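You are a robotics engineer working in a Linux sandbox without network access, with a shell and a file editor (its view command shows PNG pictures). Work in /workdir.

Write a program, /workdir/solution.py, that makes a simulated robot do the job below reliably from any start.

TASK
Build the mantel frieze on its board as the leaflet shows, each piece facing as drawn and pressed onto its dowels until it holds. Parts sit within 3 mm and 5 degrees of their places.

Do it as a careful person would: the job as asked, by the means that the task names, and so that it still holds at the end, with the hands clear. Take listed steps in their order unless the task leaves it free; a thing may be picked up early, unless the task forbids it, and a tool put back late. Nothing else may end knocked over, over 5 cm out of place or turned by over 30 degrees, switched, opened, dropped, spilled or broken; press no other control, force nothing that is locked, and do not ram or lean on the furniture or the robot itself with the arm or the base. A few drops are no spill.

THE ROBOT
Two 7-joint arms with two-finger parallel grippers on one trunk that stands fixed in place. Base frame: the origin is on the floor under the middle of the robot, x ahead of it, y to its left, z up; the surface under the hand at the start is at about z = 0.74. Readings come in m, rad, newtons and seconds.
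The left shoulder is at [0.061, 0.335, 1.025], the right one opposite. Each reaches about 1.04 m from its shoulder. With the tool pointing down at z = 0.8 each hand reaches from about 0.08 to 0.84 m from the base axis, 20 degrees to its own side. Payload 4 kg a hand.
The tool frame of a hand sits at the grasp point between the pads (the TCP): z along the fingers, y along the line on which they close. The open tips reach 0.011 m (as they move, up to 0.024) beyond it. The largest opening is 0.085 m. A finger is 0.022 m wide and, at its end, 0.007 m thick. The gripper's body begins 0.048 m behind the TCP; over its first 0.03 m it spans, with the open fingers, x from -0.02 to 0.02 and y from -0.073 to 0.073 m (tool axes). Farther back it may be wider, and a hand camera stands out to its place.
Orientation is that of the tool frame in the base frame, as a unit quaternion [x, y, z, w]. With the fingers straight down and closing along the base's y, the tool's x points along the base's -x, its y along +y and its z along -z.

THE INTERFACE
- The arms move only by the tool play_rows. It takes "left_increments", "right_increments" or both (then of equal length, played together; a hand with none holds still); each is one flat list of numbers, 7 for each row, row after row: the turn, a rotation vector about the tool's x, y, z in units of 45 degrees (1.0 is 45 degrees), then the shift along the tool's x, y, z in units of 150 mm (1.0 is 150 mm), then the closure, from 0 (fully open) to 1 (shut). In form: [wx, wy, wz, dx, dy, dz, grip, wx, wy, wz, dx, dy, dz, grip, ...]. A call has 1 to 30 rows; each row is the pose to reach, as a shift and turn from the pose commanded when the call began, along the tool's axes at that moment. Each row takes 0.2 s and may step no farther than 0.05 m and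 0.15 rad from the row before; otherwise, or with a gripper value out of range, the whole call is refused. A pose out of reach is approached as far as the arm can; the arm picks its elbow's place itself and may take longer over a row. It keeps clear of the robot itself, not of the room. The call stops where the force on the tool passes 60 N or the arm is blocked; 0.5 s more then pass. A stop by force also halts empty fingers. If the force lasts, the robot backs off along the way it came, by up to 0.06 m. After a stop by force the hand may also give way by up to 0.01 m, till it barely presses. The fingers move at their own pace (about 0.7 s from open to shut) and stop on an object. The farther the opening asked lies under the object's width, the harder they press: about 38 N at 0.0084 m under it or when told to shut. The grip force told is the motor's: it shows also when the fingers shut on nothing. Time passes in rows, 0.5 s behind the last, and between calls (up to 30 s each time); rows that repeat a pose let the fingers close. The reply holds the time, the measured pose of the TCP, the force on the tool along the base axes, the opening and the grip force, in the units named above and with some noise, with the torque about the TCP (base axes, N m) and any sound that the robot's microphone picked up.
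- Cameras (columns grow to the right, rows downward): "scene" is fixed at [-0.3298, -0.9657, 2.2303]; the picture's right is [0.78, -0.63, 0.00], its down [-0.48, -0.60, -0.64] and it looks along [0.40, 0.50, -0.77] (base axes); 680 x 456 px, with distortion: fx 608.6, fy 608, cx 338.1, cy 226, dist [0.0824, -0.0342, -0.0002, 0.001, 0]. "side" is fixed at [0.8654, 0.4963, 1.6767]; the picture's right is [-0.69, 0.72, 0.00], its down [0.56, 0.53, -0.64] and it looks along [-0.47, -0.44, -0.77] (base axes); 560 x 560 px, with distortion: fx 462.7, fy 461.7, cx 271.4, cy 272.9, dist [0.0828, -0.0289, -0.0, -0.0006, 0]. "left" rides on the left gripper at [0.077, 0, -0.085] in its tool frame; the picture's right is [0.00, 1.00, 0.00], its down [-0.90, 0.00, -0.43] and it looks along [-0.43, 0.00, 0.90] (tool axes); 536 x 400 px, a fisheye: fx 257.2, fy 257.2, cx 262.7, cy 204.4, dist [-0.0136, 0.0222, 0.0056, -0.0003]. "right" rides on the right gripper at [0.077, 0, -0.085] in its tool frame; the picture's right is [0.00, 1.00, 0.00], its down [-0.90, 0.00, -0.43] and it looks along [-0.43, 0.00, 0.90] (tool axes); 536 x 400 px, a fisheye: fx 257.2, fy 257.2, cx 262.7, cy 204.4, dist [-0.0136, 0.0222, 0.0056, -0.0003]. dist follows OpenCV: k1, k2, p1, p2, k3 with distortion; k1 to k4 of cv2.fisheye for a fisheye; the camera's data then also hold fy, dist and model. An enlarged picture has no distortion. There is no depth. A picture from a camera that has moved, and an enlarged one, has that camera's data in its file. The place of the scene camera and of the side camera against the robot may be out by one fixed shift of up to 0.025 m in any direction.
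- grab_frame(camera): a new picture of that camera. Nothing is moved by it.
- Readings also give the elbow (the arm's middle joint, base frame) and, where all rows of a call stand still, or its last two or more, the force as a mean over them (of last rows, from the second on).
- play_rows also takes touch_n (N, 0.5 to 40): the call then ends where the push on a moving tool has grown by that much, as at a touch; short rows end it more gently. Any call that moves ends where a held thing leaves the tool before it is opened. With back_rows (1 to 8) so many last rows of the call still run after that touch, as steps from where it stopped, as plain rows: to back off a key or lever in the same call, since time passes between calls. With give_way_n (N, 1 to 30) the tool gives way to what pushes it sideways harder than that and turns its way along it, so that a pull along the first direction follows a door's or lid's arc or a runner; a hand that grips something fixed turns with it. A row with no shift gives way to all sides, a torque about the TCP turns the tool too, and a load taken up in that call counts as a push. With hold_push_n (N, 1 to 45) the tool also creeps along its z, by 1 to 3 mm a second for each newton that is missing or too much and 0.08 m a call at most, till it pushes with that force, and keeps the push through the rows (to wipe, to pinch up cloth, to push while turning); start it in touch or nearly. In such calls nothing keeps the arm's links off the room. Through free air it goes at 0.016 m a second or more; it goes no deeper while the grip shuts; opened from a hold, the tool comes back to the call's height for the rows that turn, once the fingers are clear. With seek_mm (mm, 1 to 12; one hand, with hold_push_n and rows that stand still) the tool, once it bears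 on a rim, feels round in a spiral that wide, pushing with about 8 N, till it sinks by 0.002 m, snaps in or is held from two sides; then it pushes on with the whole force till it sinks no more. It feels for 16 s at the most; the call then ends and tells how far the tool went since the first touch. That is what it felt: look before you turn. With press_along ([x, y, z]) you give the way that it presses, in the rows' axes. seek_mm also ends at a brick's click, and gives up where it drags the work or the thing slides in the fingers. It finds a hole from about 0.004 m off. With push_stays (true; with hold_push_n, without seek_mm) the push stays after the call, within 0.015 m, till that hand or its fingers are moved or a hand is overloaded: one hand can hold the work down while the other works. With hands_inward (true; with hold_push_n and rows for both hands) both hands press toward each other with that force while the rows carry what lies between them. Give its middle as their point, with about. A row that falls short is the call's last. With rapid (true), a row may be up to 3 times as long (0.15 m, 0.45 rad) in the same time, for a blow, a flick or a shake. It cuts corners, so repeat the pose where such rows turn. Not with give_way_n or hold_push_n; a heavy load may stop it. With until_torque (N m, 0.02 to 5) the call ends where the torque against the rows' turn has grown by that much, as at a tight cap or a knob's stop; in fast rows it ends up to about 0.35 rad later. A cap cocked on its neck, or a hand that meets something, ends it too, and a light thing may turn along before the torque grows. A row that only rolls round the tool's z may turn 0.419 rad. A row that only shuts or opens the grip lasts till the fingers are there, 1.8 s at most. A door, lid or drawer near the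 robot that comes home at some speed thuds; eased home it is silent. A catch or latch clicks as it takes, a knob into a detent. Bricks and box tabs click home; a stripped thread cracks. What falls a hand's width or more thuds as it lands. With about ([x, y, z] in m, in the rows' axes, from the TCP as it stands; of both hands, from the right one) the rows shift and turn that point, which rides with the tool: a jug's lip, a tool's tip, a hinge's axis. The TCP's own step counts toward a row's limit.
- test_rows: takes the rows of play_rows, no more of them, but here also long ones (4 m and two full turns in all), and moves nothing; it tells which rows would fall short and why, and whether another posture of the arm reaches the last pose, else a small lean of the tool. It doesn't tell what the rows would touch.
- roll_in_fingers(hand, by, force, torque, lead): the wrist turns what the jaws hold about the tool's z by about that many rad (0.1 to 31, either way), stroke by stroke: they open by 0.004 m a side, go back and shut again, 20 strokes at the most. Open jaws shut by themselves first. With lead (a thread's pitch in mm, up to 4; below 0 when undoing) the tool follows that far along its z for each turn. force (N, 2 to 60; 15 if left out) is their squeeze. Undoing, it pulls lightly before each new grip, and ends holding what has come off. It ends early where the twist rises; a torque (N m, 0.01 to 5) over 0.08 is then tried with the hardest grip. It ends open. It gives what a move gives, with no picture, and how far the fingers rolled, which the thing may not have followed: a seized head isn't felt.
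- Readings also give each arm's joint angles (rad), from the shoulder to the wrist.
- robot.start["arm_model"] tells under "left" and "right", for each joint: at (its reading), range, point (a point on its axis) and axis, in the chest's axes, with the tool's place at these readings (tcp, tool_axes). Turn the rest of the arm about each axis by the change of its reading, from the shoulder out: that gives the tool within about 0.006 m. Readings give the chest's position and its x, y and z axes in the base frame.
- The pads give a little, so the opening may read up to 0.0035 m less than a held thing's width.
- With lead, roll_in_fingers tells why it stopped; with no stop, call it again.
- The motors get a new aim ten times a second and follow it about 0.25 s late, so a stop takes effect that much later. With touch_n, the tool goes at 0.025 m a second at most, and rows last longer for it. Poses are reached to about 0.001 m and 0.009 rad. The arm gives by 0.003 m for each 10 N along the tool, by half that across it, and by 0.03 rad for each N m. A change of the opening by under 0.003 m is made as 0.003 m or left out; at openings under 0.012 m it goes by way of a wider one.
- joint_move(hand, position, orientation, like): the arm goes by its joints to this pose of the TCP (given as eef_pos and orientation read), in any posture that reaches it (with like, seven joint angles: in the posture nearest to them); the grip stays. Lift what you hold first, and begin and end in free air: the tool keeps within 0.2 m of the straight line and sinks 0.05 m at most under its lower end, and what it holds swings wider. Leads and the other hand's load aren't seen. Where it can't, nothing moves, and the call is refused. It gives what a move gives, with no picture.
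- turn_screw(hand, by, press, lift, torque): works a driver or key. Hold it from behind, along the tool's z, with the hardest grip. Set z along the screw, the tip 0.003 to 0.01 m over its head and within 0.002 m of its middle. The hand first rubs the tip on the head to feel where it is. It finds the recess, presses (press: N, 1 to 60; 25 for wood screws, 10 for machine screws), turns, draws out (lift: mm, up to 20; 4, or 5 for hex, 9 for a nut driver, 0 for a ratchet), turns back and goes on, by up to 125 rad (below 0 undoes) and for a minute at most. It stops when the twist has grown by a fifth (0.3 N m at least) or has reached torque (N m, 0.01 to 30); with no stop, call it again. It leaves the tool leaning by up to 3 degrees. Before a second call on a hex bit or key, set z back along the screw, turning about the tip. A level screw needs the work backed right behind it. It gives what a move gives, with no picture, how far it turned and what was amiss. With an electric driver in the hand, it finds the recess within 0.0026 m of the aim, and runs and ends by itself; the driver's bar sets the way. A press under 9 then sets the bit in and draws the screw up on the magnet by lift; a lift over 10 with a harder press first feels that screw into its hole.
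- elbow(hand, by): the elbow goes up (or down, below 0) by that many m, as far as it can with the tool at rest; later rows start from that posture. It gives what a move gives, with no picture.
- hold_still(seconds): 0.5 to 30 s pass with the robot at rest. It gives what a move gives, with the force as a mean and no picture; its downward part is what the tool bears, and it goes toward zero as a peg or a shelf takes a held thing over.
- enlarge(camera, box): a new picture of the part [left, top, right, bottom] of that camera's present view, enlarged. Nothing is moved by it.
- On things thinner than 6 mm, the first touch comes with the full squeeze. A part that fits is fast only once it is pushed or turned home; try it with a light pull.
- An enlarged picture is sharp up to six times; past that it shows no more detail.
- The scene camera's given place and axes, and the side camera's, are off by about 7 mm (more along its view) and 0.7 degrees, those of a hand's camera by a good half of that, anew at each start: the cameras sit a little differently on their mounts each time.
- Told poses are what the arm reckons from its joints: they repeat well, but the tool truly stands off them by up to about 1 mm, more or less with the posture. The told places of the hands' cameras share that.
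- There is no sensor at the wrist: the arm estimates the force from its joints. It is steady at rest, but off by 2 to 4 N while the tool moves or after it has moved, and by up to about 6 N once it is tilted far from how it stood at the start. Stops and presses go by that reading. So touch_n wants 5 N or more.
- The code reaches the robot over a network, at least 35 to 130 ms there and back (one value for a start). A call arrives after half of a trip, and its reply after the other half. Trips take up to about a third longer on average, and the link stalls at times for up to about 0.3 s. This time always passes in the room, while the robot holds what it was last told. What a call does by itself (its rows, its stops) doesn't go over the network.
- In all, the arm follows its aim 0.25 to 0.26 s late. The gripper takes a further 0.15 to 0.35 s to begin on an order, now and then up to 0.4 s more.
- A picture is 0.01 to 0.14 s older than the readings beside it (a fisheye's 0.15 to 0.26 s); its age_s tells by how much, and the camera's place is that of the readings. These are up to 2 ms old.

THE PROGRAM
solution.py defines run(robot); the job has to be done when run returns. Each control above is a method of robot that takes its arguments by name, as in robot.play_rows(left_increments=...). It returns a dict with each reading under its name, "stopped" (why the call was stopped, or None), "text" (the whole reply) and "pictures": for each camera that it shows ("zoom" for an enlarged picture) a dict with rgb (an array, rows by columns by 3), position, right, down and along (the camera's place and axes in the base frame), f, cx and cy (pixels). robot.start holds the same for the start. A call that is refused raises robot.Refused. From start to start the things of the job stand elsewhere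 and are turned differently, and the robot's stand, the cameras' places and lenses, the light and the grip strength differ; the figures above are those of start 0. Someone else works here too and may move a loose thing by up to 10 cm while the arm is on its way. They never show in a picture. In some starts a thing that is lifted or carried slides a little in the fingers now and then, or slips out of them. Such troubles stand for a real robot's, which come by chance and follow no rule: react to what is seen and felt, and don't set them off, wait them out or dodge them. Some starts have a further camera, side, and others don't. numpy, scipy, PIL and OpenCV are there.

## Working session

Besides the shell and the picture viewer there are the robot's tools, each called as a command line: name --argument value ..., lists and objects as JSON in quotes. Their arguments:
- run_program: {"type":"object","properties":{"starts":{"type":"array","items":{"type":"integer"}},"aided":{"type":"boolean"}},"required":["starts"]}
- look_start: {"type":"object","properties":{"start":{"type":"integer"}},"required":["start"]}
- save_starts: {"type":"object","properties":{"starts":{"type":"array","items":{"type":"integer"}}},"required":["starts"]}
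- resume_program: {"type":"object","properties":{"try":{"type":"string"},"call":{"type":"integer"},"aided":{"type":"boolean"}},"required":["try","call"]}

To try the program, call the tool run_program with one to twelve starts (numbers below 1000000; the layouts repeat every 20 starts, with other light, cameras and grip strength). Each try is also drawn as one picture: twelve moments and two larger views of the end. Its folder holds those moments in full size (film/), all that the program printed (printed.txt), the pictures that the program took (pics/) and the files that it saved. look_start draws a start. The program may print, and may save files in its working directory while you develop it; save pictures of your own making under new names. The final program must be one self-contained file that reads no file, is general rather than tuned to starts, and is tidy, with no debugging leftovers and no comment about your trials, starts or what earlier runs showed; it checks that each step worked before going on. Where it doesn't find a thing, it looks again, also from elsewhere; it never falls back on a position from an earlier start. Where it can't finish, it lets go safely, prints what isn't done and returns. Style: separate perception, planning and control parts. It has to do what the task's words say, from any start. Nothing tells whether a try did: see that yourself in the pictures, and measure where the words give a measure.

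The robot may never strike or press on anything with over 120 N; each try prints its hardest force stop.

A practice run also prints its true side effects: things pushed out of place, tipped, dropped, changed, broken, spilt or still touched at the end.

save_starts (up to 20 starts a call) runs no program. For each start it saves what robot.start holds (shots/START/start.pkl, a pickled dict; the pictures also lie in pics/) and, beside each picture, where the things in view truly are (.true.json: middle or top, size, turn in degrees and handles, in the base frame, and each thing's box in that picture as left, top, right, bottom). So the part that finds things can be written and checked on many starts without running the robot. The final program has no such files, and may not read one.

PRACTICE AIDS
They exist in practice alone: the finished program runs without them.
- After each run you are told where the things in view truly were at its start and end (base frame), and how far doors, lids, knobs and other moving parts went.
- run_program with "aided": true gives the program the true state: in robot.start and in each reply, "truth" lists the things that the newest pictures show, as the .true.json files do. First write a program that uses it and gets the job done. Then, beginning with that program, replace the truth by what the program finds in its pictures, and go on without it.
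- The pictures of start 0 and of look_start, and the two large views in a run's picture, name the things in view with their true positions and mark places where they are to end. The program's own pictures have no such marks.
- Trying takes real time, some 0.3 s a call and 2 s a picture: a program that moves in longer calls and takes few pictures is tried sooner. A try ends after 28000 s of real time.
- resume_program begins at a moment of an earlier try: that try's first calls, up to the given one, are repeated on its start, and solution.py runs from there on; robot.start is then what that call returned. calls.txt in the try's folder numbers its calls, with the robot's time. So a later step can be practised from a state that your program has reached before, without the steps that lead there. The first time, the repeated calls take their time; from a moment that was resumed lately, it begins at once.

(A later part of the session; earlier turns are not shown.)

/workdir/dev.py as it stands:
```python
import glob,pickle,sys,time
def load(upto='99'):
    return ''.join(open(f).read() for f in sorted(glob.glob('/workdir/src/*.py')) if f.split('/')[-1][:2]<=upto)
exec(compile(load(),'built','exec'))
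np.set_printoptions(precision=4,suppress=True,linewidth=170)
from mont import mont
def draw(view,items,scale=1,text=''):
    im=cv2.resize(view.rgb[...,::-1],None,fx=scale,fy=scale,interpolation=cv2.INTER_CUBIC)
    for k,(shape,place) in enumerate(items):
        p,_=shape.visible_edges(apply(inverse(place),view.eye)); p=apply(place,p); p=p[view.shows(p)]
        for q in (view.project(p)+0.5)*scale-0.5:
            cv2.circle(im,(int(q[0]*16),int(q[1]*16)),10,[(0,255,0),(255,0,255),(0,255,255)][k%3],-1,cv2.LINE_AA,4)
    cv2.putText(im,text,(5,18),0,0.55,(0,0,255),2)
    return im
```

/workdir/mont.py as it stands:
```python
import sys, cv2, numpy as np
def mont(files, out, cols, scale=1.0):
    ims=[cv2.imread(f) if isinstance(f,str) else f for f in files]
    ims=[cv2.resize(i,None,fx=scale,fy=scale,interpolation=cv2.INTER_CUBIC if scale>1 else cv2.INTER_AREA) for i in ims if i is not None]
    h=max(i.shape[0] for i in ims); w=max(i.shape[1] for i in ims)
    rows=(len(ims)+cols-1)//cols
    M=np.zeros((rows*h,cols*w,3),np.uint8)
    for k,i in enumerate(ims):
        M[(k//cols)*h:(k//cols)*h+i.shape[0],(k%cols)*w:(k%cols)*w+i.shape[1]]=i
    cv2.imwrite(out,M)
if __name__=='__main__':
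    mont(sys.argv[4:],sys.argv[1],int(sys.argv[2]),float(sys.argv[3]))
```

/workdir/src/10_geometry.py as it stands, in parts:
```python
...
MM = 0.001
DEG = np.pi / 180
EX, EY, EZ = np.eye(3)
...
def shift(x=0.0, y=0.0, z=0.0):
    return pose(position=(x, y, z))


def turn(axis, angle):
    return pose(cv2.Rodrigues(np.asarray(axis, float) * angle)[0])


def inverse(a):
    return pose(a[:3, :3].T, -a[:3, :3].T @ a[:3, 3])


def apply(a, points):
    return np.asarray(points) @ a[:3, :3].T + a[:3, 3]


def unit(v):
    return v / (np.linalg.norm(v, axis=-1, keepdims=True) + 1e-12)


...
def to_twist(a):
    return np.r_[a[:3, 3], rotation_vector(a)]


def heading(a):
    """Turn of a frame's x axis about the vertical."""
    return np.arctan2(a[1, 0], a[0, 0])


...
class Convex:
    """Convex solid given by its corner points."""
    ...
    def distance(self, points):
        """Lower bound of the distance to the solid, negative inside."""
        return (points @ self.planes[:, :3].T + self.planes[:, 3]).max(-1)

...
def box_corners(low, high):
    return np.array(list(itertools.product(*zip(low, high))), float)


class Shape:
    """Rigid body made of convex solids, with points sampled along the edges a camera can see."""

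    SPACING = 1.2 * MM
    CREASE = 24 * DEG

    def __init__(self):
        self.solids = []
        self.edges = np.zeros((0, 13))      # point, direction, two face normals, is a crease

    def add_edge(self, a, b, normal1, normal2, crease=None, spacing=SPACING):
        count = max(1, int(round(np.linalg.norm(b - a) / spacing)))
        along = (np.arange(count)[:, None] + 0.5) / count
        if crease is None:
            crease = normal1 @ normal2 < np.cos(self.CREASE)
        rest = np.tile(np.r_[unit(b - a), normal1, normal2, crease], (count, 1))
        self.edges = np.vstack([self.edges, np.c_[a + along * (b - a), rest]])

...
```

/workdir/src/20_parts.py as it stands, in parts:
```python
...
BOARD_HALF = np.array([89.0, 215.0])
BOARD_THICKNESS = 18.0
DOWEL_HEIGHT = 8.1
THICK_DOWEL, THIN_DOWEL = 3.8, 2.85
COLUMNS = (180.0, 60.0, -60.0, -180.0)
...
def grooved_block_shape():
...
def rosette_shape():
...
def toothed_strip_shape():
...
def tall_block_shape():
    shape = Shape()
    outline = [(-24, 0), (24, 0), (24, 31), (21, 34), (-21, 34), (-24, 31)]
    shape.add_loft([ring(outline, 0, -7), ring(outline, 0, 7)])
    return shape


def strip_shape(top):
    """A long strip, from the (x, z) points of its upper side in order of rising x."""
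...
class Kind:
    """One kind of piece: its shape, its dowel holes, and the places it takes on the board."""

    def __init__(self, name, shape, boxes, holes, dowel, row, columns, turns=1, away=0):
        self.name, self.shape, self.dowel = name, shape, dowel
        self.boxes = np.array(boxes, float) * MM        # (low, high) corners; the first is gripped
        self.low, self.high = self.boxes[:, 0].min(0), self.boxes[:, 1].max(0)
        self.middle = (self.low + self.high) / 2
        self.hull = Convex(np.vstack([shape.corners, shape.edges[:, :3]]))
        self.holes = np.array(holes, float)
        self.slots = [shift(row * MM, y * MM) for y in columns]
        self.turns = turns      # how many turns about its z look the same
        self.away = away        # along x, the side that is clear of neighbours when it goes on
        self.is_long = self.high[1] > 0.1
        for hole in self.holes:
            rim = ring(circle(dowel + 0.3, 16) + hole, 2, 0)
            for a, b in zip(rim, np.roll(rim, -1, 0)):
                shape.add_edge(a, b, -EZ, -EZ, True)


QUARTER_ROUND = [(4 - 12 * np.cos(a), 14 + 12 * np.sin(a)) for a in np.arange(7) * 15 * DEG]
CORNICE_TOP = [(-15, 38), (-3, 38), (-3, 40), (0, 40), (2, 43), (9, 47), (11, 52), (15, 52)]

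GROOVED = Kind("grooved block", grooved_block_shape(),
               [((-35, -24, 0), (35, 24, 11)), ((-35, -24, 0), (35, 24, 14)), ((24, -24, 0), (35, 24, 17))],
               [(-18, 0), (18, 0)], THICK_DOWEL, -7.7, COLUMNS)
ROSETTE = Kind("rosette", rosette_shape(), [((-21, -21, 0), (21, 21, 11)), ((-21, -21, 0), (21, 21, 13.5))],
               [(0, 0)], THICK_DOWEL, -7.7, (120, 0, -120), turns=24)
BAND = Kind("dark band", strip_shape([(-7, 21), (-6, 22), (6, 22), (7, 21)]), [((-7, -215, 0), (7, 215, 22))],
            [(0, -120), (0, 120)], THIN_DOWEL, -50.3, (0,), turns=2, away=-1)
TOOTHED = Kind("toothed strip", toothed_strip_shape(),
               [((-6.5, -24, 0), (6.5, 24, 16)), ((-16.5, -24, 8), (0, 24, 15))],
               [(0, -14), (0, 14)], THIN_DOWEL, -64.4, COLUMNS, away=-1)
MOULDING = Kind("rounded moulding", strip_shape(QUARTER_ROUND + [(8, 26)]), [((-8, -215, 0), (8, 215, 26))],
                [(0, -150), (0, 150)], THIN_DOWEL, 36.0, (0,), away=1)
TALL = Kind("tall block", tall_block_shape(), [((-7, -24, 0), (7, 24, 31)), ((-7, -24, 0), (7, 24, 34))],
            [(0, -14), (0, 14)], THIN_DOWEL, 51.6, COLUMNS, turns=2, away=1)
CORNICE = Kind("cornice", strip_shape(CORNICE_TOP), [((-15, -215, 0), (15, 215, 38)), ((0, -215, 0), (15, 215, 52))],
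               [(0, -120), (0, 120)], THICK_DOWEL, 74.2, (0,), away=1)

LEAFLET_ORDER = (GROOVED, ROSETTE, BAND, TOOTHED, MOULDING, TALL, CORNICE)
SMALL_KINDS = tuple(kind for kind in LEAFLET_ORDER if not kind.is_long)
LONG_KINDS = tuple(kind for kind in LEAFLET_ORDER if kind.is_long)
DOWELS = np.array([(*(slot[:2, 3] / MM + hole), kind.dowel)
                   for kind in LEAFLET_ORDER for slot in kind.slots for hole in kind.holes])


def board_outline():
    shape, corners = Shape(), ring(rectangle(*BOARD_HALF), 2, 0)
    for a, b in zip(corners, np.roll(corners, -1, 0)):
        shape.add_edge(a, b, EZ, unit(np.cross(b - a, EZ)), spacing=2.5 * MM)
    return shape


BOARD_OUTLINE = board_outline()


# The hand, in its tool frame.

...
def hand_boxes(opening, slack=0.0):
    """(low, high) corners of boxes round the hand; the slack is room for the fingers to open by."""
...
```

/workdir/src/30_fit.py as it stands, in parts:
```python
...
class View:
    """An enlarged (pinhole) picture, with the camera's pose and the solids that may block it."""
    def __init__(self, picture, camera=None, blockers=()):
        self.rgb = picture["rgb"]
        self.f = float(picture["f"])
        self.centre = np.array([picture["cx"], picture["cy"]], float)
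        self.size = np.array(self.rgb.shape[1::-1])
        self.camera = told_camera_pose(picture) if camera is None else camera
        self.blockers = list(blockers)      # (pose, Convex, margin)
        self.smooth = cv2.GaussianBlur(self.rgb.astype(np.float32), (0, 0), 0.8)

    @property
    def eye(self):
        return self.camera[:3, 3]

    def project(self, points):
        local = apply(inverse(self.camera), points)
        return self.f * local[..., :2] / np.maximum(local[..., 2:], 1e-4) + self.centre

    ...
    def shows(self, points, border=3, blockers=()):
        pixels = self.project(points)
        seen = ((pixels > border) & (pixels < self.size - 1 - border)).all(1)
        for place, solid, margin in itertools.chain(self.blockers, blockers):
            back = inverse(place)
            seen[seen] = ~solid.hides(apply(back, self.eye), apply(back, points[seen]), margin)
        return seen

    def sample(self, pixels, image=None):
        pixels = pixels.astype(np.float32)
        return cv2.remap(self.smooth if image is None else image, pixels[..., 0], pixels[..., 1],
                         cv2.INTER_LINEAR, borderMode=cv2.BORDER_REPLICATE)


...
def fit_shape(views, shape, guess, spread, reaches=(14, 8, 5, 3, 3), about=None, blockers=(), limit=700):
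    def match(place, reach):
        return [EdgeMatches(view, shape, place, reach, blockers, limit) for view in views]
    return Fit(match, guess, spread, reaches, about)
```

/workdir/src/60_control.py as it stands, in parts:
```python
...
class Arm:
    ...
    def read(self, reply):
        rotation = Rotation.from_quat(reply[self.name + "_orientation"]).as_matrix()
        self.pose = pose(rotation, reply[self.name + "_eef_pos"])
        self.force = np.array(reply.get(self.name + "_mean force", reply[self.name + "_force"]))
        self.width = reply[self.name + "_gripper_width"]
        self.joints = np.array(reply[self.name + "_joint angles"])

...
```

View /workdir/v/a.png

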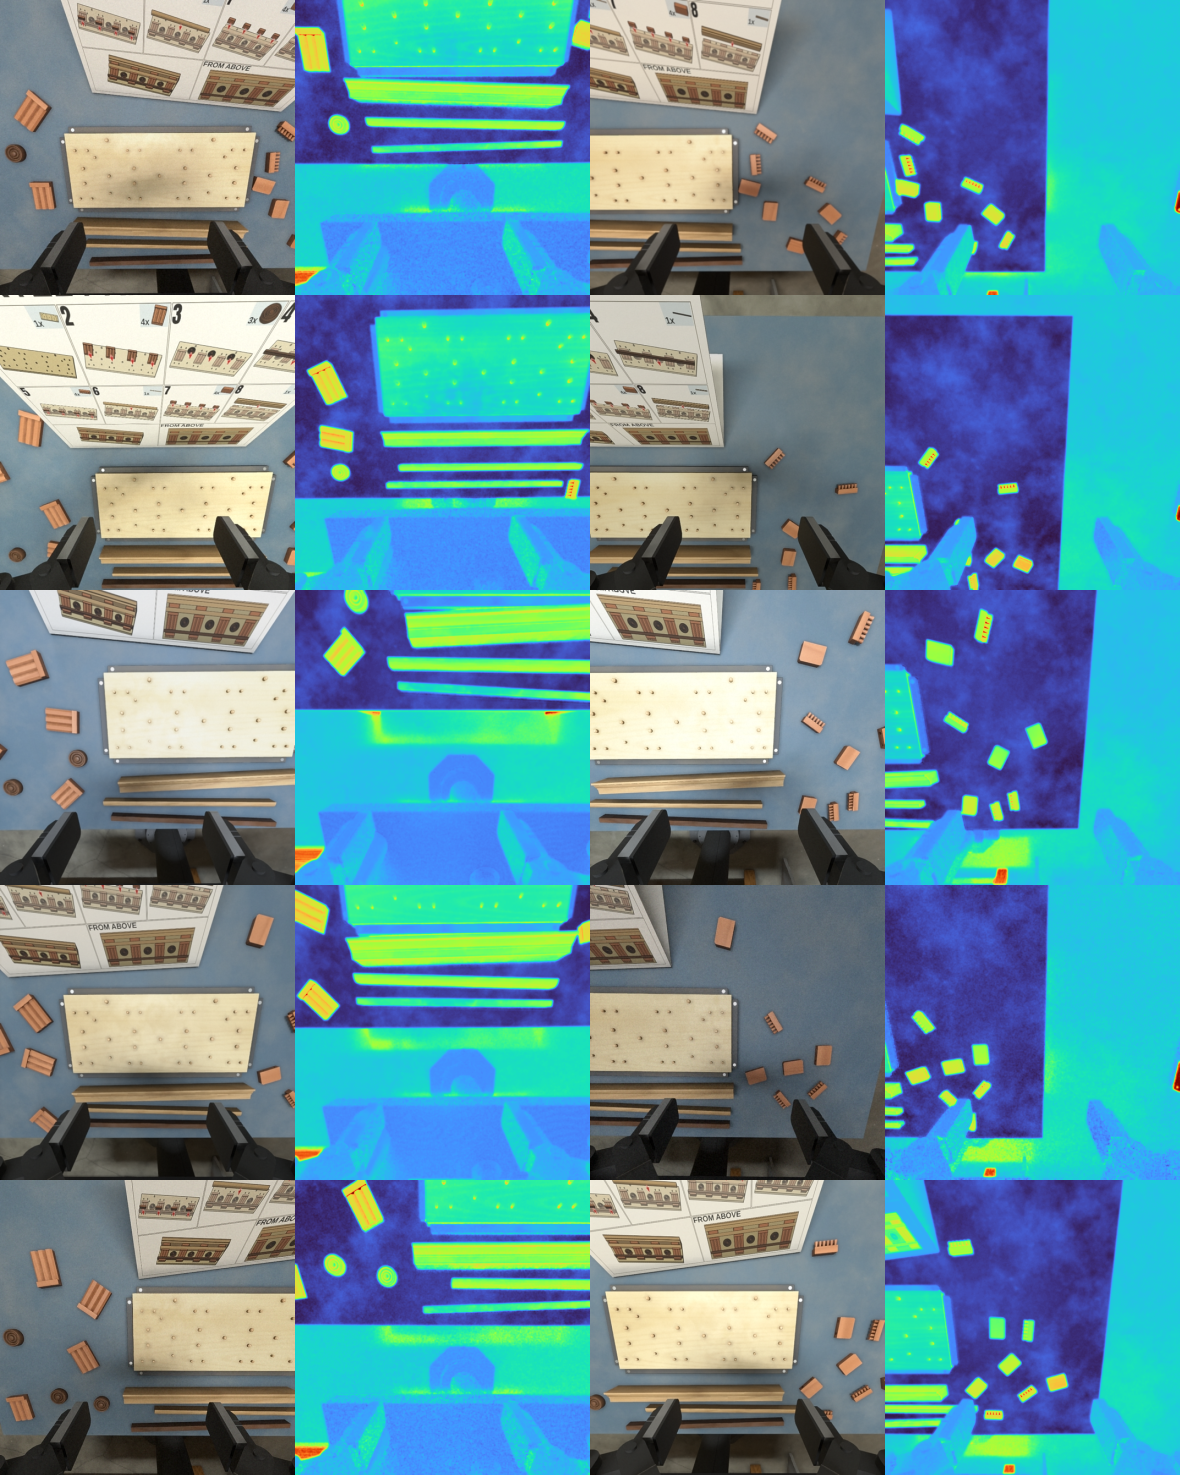

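```bash
cd /workdir && python3 - <<'EOF'
s=open('src/10_geometry.py').read()
s=s.replace('''class Shape:
''','''class Boxes:
    """Oriented boxes, each given by a frame and its (low, high) corners in that frame."""

    def __init__(self, groups):
        frames = np.array([frame for frame, bounds in groups for _ in bounds])
        bounds = np.concatenate([np.reshape(bounds, (-1, 2, 3)) for _, bounds in groups])
        self.axes, self.halves = frames[:, :3, :3], (bounds[:, 1] - bounds[:, 0]) / 2
        self.middles = frames[:, :3, 3] + np.einsum("nij,nj->ni", self.axes, bounds.mean(1))

    def lowest(self, frames):
        """Height of the lowest corner, with the boxes carried by each of these frames."""
        up = frames[:, 2, :3]
        depths = (np.abs(np.einsum("fi,nij->fnj", up, self.axes)) * self.halves).sum(2)
        return frames[:, 2, 3] + (up @ self.middles.T - depths).min(1)

    def gaps(self, frames, others, limit):
        """Clearance (up to the limit) from the other boxes, with these carried by each frame."""
        middles = np.einsum("fij,nj->fni", frames[:, :3, :3], self.middles) + frames[:, None, :3, 3]
        radii = np.linalg.norm(self.halves, axis=1) + limit
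        out = np.full(len(frames), float(limit))
        for middle, axes, half in zip(others.middles, others.axes, others.halves):
            local = (middles - middle) @ axes
            f, n = np.nonzero(np.square(np.maximum(np.abs(local) - half, 0)).sum(2) < radii ** 2)
            own = np.swapaxes(axes.T @ frames[f, :3, :3] @ self.axes[n], 1, 2)
            crossed = np.cross(own[:, :, None], np.eye(3)).reshape(-1, 9, 3)
            lines = np.concatenate([np.broadcast_to(np.eye(3), own.shape), own, unit(crossed)], 1)
            apart = (np.abs(np.einsum("pli,pi->pl", lines, local[f, n])) - np.abs(lines) @ half
                     - (np.abs(lines @ np.swapaxes(own, 1, 2)) * self.halves[n, None]).sum(2))
            apart[np.square(lines).sum(2) < 0.5] = -1
            np.minimum.at(out, f, apart.max(1))
        return out


class Shape:
''')
open('src/10_geometry.py','w').write(s)

s=open('src/20_parts.py').read()
s=s.replace('''    def __init__(self, name, shape, boxes, holes, dowel, row, columns, turns=1, away=0):
        self.name, self.shape, self.dowel = name, shape, dowel
''','''    def __init__(self, name, shape, boxes, downs, holes, dowel, row, columns, turns=1, away=0):
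        self.name, self.shape, self.dowel = name, shape, dowel
''')
s=s.replace('''        self.is_long = self.high[1] > 0.1
''','''        self.is_long = self.high[1] > 0.1
        self.rests = [self.resting_on(down) for down in downs]      # upright comes first
''')
s=s.replace('''                shape.add_edge(a, b, -EZ, -EZ, True)

''','''                shape.add_edge(a, b, -EZ, -EZ, True)

    def resting_on(self, down):
        """The piece's pose with this direction down and its middle over the origin of a level top."""
        down = unit(np.asarray(down, float))
        axis = np.cross(down, -EZ)
        tipped = turn(unit(axis) if axis.any() else EY, np.arccos(-down[2]))
        return shift(*-apply(tipped, self.middle)[:2], -apply(tipped, self.hull.corners)[:, 2].min()) @ tipped

    def nearest_rest(self, place):
        return max(self.rests, key=lambda rest: rest[2, :3] @ place[2, :3])

''')
i=s.index('GROOVED = Kind'); j=s.index('LEAFLET_ORDER =')
s=s[:i]+'''GROOVED = Kind("grooved block", grooved_block_shape(),
               boxes=[((-35, -24, 0), (35, 24, 11)), ((-35, -24, 0), (35, 24, 14)),
                      ((24, -24, 0), (35, 24, 17))],
               downs=[-EZ, (-0.05, 0, 1), EY, -EY],
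               holes=[(-18, 0), (18, 0)], dowel=THICK_DOWEL, row=-7.7, columns=COLUMNS)
ROSETTE = Kind("rosette", rosette_shape(),
               boxes=[((-21, -7, 0), (21, 7, 10.5)), ((-19.5, -19.5, 0), (19.5, 19.5, 13.3))],
               downs=[-EZ, EZ],
               holes=[(0, 0)], dowel=THICK_DOWEL, row=-7.7, columns=(120, 0, -120), turns=24)
BAND = Kind("dark band", strip_shape([(-7, 21), (-6, 22), (6, 22), (7, 21)]),
            boxes=[((-7, -215, 0), (7, 215, 22))],
            downs=[-EZ, EZ, EX],
            holes=[(0, -120), (0, 120)], dowel=THIN_DOWEL, row=-50.3, columns=(0,), turns=2, away=-1)
TOOTHED = Kind("toothed strip", toothed_strip_shape(),
               boxes=[((-6.5, -24, 0), (6.5, 24, 16)), ((-16.5, -24, 8), (0, 24, 15))],
               downs=[-EZ, EZ, EX, EY, -EY],
               holes=[(0, -14), (0, 14)], dowel=THIN_DOWEL, row=-64.4, columns=COLUMNS, away=-1)
MOULDING = Kind("rounded moulding", strip_shape(QUARTER_ROUND + [(8, 26)]),
                boxes=[((-8, -215, 0), (8, 215, 15)), ((-6, -215, 0), (8, 215, 22)),
                       ((-3, -215, 0), (8, 215, 26))],
                downs=[-EZ, EX, -EX],
                holes=[(0, -150), (0, 150)], dowel=THIN_DOWEL, row=36.0, columns=(0,), away=1)
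TALL = Kind("tall block", tall_block_shape(),
            boxes=[((-7, -24, 0), (7, 24, 31)), ((-7, -22, 0), (7, 22, 34))],
            downs=[-EZ, EX, EZ, EY],
            holes=[(0, -14), (0, 14)], dowel=THIN_DOWEL, row=51.6, columns=COLUMNS, turns=2, away=1)
CORNICE = Kind("cornice", strip_shape(CORNICE_TOP),
               boxes=[((-15, -215, 0), (15, 215, 38)), ((-3, -215, 0), (15, 215, 46)),
                      ((8, -215, 0), (15, 215, 52))],
               downs=[-EZ, EX, -EX],
               holes=[(0, -120), (0, 120)], dowel=THICK_DOWEL, row=74.2, columns=(0,), away=1)

'''+s[j:]
s=s.replace('''BOARD_OUTLINE = board_outline()
''','''BOARD_OUTLINE = board_outline()
BOARD_BOX = np.array([(*-BOARD_HALF, -BOARD_THICKNESS), (*BOARD_HALF, 0)]) * MM
FRAME_BOX = BOARD_BOX + np.array([(-FRAME_WIDTH, -FRAME_WIDTH, 0), (FRAME_WIDTH, FRAME_WIDTH, -4)]) * MM
''').replace('''BOARD_THICKNESS = 18.0
''','''BOARD_THICKNESS = 18.0
FRAME_WIDTH = 14.0
''')
open('src/20_parts.py','w').write(s)

s=open('src/30_fit.py').read()
s=s.replace('''        self.smooth = cv2.GaussianBlur(self.rgb.astype(np.float32), (0, 0), 0.8)
''','''        self.smooth = cv2.GaussianBlur(self.rgb.astype(np.float32), (0, 0), 0.8)
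        self.warmth = np.log((self.smooth[..., 0] + 8) / (self.smooth[..., 2] + 8))
''')
open('src/30_fit.py','w').write(s)
EOF
cat > src/25_scene.py <<'EOF'
# ======================================================================================
# The scene: what is believed to be where
# ======================================================================================

class Piece:
    def __init__(self, kind, place, score=0.0):
        self.kind, self.pose, self.score = kind, place, score
        self.slot = None        # its place on the board, once it sits there

    @property
    def middle(self):
        return apply(self.pose, self.kind.middle)

    def blockers(self, margin=0.5 * MM):
        return [(self.pose, self.kind.hull, margin)]


class Scene:
    """The table, the board, the leaflet's stand and the pieces, in the base frame."""

    def __init__(self):
        self.table_height = 0.74
        self.table_outline = None
        self.board = None
        self.stand = []         # (frame, box) round the leaflet's stand, if it was seen
        self.pieces = []

    @property
    def loose(self):
        return [piece for piece in self.pieces if piece.slot is None]

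    @property
    def placed(self):
        return [piece for piece in self.pieces if piece.slot is not None]

    def free_slots(self, kind):
        return [slot for slot in kind.slots if not any(piece.slot is slot for piece in self.pieces)]

    def set_board(self, board):
        self.board = board
        for piece in self.placed:
            piece.pose = board @ piece.slot

    def inside_table(self, points):
        """How far these points lie inside the table's edge."""
        corners = self.table_outline
        sides = unit(np.roll(corners, -1, 0) - corners)
        inward = np.c_[-sides[:, 1], sides[:, 0]]
        return (np.asarray(points)[..., :2] @ inward.T - (corners * inward).sum(1)).min(-1)

    def obstacles(self, without=None):
        """Boxes round everything that stands on the table."""
        groups = list(self.stand)
        if self.board is not None:
            dowels = [((x - r, y - r, 0), (x + r, y + r, DOWEL_HEIGHT)) for x, y, r in DOWELS]
            groups.append((self.board, [BOARD_BOX, FRAME_BOX, *np.array(dowels) * MM]))
        return Boxes(groups + [(piece.pose, piece.kind.boxes) for piece in self.pieces if piece is not without])

    def fixed_blockers(self):
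        return [(frame, Convex(box_corners(*box)), 2 * MM)
                for frame, boxes in self.stand + [(self.board, [BOARD_BOX, FRAME_BOX])] for box in boxes]


EOF
cat > src/36_survey.py <<'EOF'
# ======================================================================================
# Perception, part 3: the table, the board and the leaflet's stand, from high up
# ======================================================================================

class Grid:
    """Square cells on a level plane; rows run along y and columns along x."""

    def __init__(self, low, high, cell, height):
        self.low, self.cell, self.height = np.asarray(low, float), cell, height
        x, y = np.meshgrid(*[np.arange(a, b, cell) for a, b in zip(low, high)])
        self.points = np.stack([x, y, np.full_like(x, height)], -1)
        self.shape = x.shape

    def position(self, cells):
        return self.low + self.cell * np.asarray(cells)

    def seen(self, view, blockers=()):
        return view.shows(self.points.reshape(-1, 3), 2, blockers).reshape(self.shape)

    def lay(self, view, image):
        return view.sample(view.project(self.points), image)


def fill(mask, cells):
    """Mark the convex hull of these (column, row) points."""
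    cv2.fillConvexPoly(mask, cv2.convexHull(np.round(cells * 16).astype(np.int32)), 1, shift=4)
    return mask


def grown(mask, cells):
    size = 2 * abs(cells) + 1
    change = cv2.dilate if cells > 0 else cv2.erode
    return change(mask.astype(np.uint8), cv2.getStructuringElement(cv2.MORPH_ELLIPSE, (size, size))) > 0


def largest_patch(mask):
    count, labels, stats, _ = cv2.connectedComponentsWithStats(mask.astype(np.uint8), connectivity=4)
    return labels == 1 + stats[1:, cv2.CC_STAT_AREA].argmax() if count > 1 else mask


def table_warmth(views):
    """Ratio of red to blue on the table, which is the bluest large thing in these pictures."""
    values = np.concatenate([view.warmth[::4, ::4].ravel() for view in views])
    return np.median(values[np.abs(values - np.percentile(values, 8)) < 0.1])


class Overview:
    """High pictures of the table, laid into one map.  Their warmth is zero on the table."""

    CELL = 4 * MM

    def __init__(self, views, height):
        self.views, self.height = views, height
        self.grid = Grid((0.05, -0.95), (1.2, 0.95), self.CELL, height)
        bare = sum(self.grid.seen(view) & (self.grid.lay(view, view.warmth) < 0.11) for view in views)
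        self.bare = grown(grown(bare > 0, -1), 1)

    def _pale(self, view, grid):
        green = view.smooth[..., 1]
        return grid.lay(view, green) > 1.3 * np.median(green[view.warmth < 0.11])

    def table_outline(self):
        table = self.bare & largest_patch(grown(self.bare, 6))
        corners = cv2.approxPolyDP(cv2.convexHull(cv2.findNonZero(table.astype(np.uint8))), 2, True)
        return self.grid.position(corners[:, 0])

    def board(self):
        """The pale oblong of the board's size, give or take half a turn; None if there is none."""
        grid = Grid((0.2, -0.6), (1.0, 0.6), self.CELL, self.height + BOARD_THICKNESS * MM)
        seen = np.array([grid.seen(view) for view in self.views])
        pale = np.array([self._pale(view, grid) & (grid.lay(view, view.warmth) > 0.25) for view in self.views])
        field = ((2 * pale - 1) * seen).sum(0).astype(np.float32) / np.maximum(seen.sum(0), 1).astype(np.float32)
        half, best = 64, (0.55, None)
        for yaw in np.arange(-90, 90, 2) * DEG:
            corners = apply(turn(EZ, yaw), box_corners(*BOARD_BOX))[:, :2] / self.CELL + half
            inside = fill(np.zeros((2 * half + 1,) * 2, np.uint8), corners) > 0
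            rim = grown(inside, 3) & ~inside
            pattern = (inside / inside.sum() - rim / rim.sum()).astype(np.float32) / 2
            _, score, _, at = cv2.minMaxLoc(cv2.matchTemplate(field, pattern, cv2.TM_CCORR))
            if score > best[0]:
                best = score, shift(*grid.position(np.add(at, half)), grid.height) @ turn(EZ, yaw)
        if best[1] is None:
            return None
        return fit_shape(self.views, BOARD_OUTLINE, best[1], [0.01, 0.01, 0.005, 0.003, 0.003, 0.04],
                         (8, 5, 3)).pose

    def stand(self, scene):
        """A box that leans back from the leaflet's bottom edge, as [(frame, [box])]."""
        on_board = Convex(box_corners(*FRAME_BOX)).distance(apply(inverse(scene.board), self.grid.points)) < 0.012
        white = sum(self.grid.seen(view) & self._pale(view, self.grid) & (self.grid.lay(view, view.warmth) < 0.5)
                    for view in self.views) > 0
        covered = white & ~self.bare & ~on_board & (scene.inside_table(self.grid.points) > 0)
        patch = largest_patch(grown(grown(covered, -1), 1))
        if patch.sum() * self.CELL ** 2 < 0.005:
            return []
        hull = cv2.approxPolyDP(cv2.convexHull(cv2.findNonZero(patch.astype(np.uint8))), 1.5, True)
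        corners = self.grid.position(hull[:, 0])
        following = np.roll(corners, -1, 0)
        front = (corners - following)[:, 1].argmax()
        a, b = following[front], corners[front]
        half = np.linalg.norm(b - a) / 2 + 0.008
        frame = (shift(*(a + b) / 2, self.height) @ turn(EZ, np.arctan2(a[0] - b[0], b[1] - a[1]))
                 @ turn(EY, 28 * DEG))
        return [(frame, [np.array([(-0.004, -half, 0), (0.30, half, 0.33)])])]


EOF
cat > t2.py <<'EOF'
from dev import *
def views_of(s):
    S=pickle.load(open(f'data/s{s}.pkl','rb')); V=[]
    for z in S:
        v=View(z,z['camera'],[(z['tool'],Convex(box_corners(*b)),4*MM) for b in hand_boxes(z['width'])[:7]]); v.tool=z['tool']; V.append(v)
    for part in (V[:4],V[4:]):
        w=table_warmth(part)
        for v in part: v.warmth-=w
    return V
def scene_of(V):
    sc=Scene(); o=Overview(V,0.74); sc.table_outline=o.table_outline(); sc.board=o.board(); sc.stand=o.stand(sc); return sc,o
def wire(im,v,frame,box,col=(0,255,0)):
    c=apply(frame,box_corners(*box))
    for a in range(8):
        for b in (1,2,4):
            if not a&b:
                q=c[a]+np.linspace(0,1,30)[:,None]*(c[a|b]-c[a]); q=q[apply(inverse(v.camera),q)[:,2]>0.05]
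                if len(q)>1: cv2.polylines(im,[v.project(q).astype(np.int32)],False,col,1,cv2.LINE_AA)
if __name__=='__main__':
    ims=[]
    for s in range(11):
        V=views_of(s); t=time.time(); sc,o=scene_of(V)
        print(s,round(time.time()-t,1),to_twist(sc.board),len(sc.table_outline),sc.table_outline.min(0),sc.table_outline.max(0),[(f[:2,3],round(heading(f)/DEG),b[0][1,1].round(3)) for f,b in sc.stand])
        for i in (2,5):
            v=V[i]; im=v.rgb[...,::-1].copy()
            for f,b in sc.stand: wire(im,v,f,b[0])
            wire(im,v,sc.board,FRAME_BOX,(0,0,255))
            cv2.polylines(im,[v.project(np.c_[sc.table_outline,np.full(len(sc.table_outline),.74)]).astype(np.int32)],True,(0,255,255),1)
            ims.append(im)
    mont(ims,'v/a.png',6,0.5)
EOF
python3 t2.py
```

```text
0 1.0 [ 0.5548 -0.0493  0.7624 -0.0025  0.0009 -0.0003] 5 [ 0.262 -0.646] [0.946 0.55 ] [(array([ 0.734, -0.026]), 6, np.float64(0.213))]
1 1.0 [ 0.6113  0.1028  0.7594  0.0002 -0.0005  0.002 ] 4 [ 0.318 -0.502] [0.946 0.702] [(array([0.77 , 0.054]), -6, np.float64(0.201))]
2 1.0 [ 0.5599 -0.0469  0.7574  0.0094  0.0054 -0.0045] 4 [ 0.274 -0.638] [0.942 0.55 ] [(array([0.714, 0.006]), 3, np.float64(0.212))]
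3 1.0 [ 0.5072  0.0449  0.7557 -0.0005  0.0069  0.0067] 5 [ 0.218 -0.546] [0.918 0.642] [(array([0.66 , 0.106]), 1, np.float64(0.212))]
4 1.0 [ 0.5635 -0.0025  0.7528  0.0196  0.001  -0.0161] 5 [ 0.27  -0.594] [0.946 0.594] [(array([ 0.726, -0.01 ]), -3, np.float64(0.208))]
5 1.1 [ 0.5634  0.0012  0.7534  0.0011 -0.001  -0.0012] 4 [ 0.278 -0.594] [0.942 0.606] [(array([0.71 , 0.036]), -6, np.float64(0.203))]
6 1.0 [ 0.7106  0.0056  0.7626 -0.0095 -0.0003  0.0046] 5 [ 0.414 -0.594] [0.942 0.606] [(array([0.87, 0.2 ]), -4, np.float64(0.126))]
7 1.0 [ 0.5113 -0.0061  0.761  -0.0075  0.0055 -0.0022] 5 [ 0.218 -0.59 ] [0.918 0.59 ] [(array([0.638, 0.03 ]), 1, np.float64(0.2))]
8 1.0 [ 0.6612  0.0996  0.7546  0.0004 -0.0017  0.0026] 4 [ 0.374 -0.498] [0.946 0.694] [(array([0.8 , 0.24]), 2, np.float64(0.202))]
9 1.0 [ 0.5572  0.0456  0.7573 -0.0193  0.0011  0.0153] 5 [ 0.266 -0.546] [0.946 0.638] [(array([0.72, 0.1 ]), 11, np.float64(0.214))]
10 1.0 [ 0.6569 -0.0512  0.7519  0.0034 -0.0056  0.002 ] 4 [ 0.366 -0.646] [0.946 0.542] [(array([ 0.806, -0.06 ]), 8, np.float64(0.216))]
```

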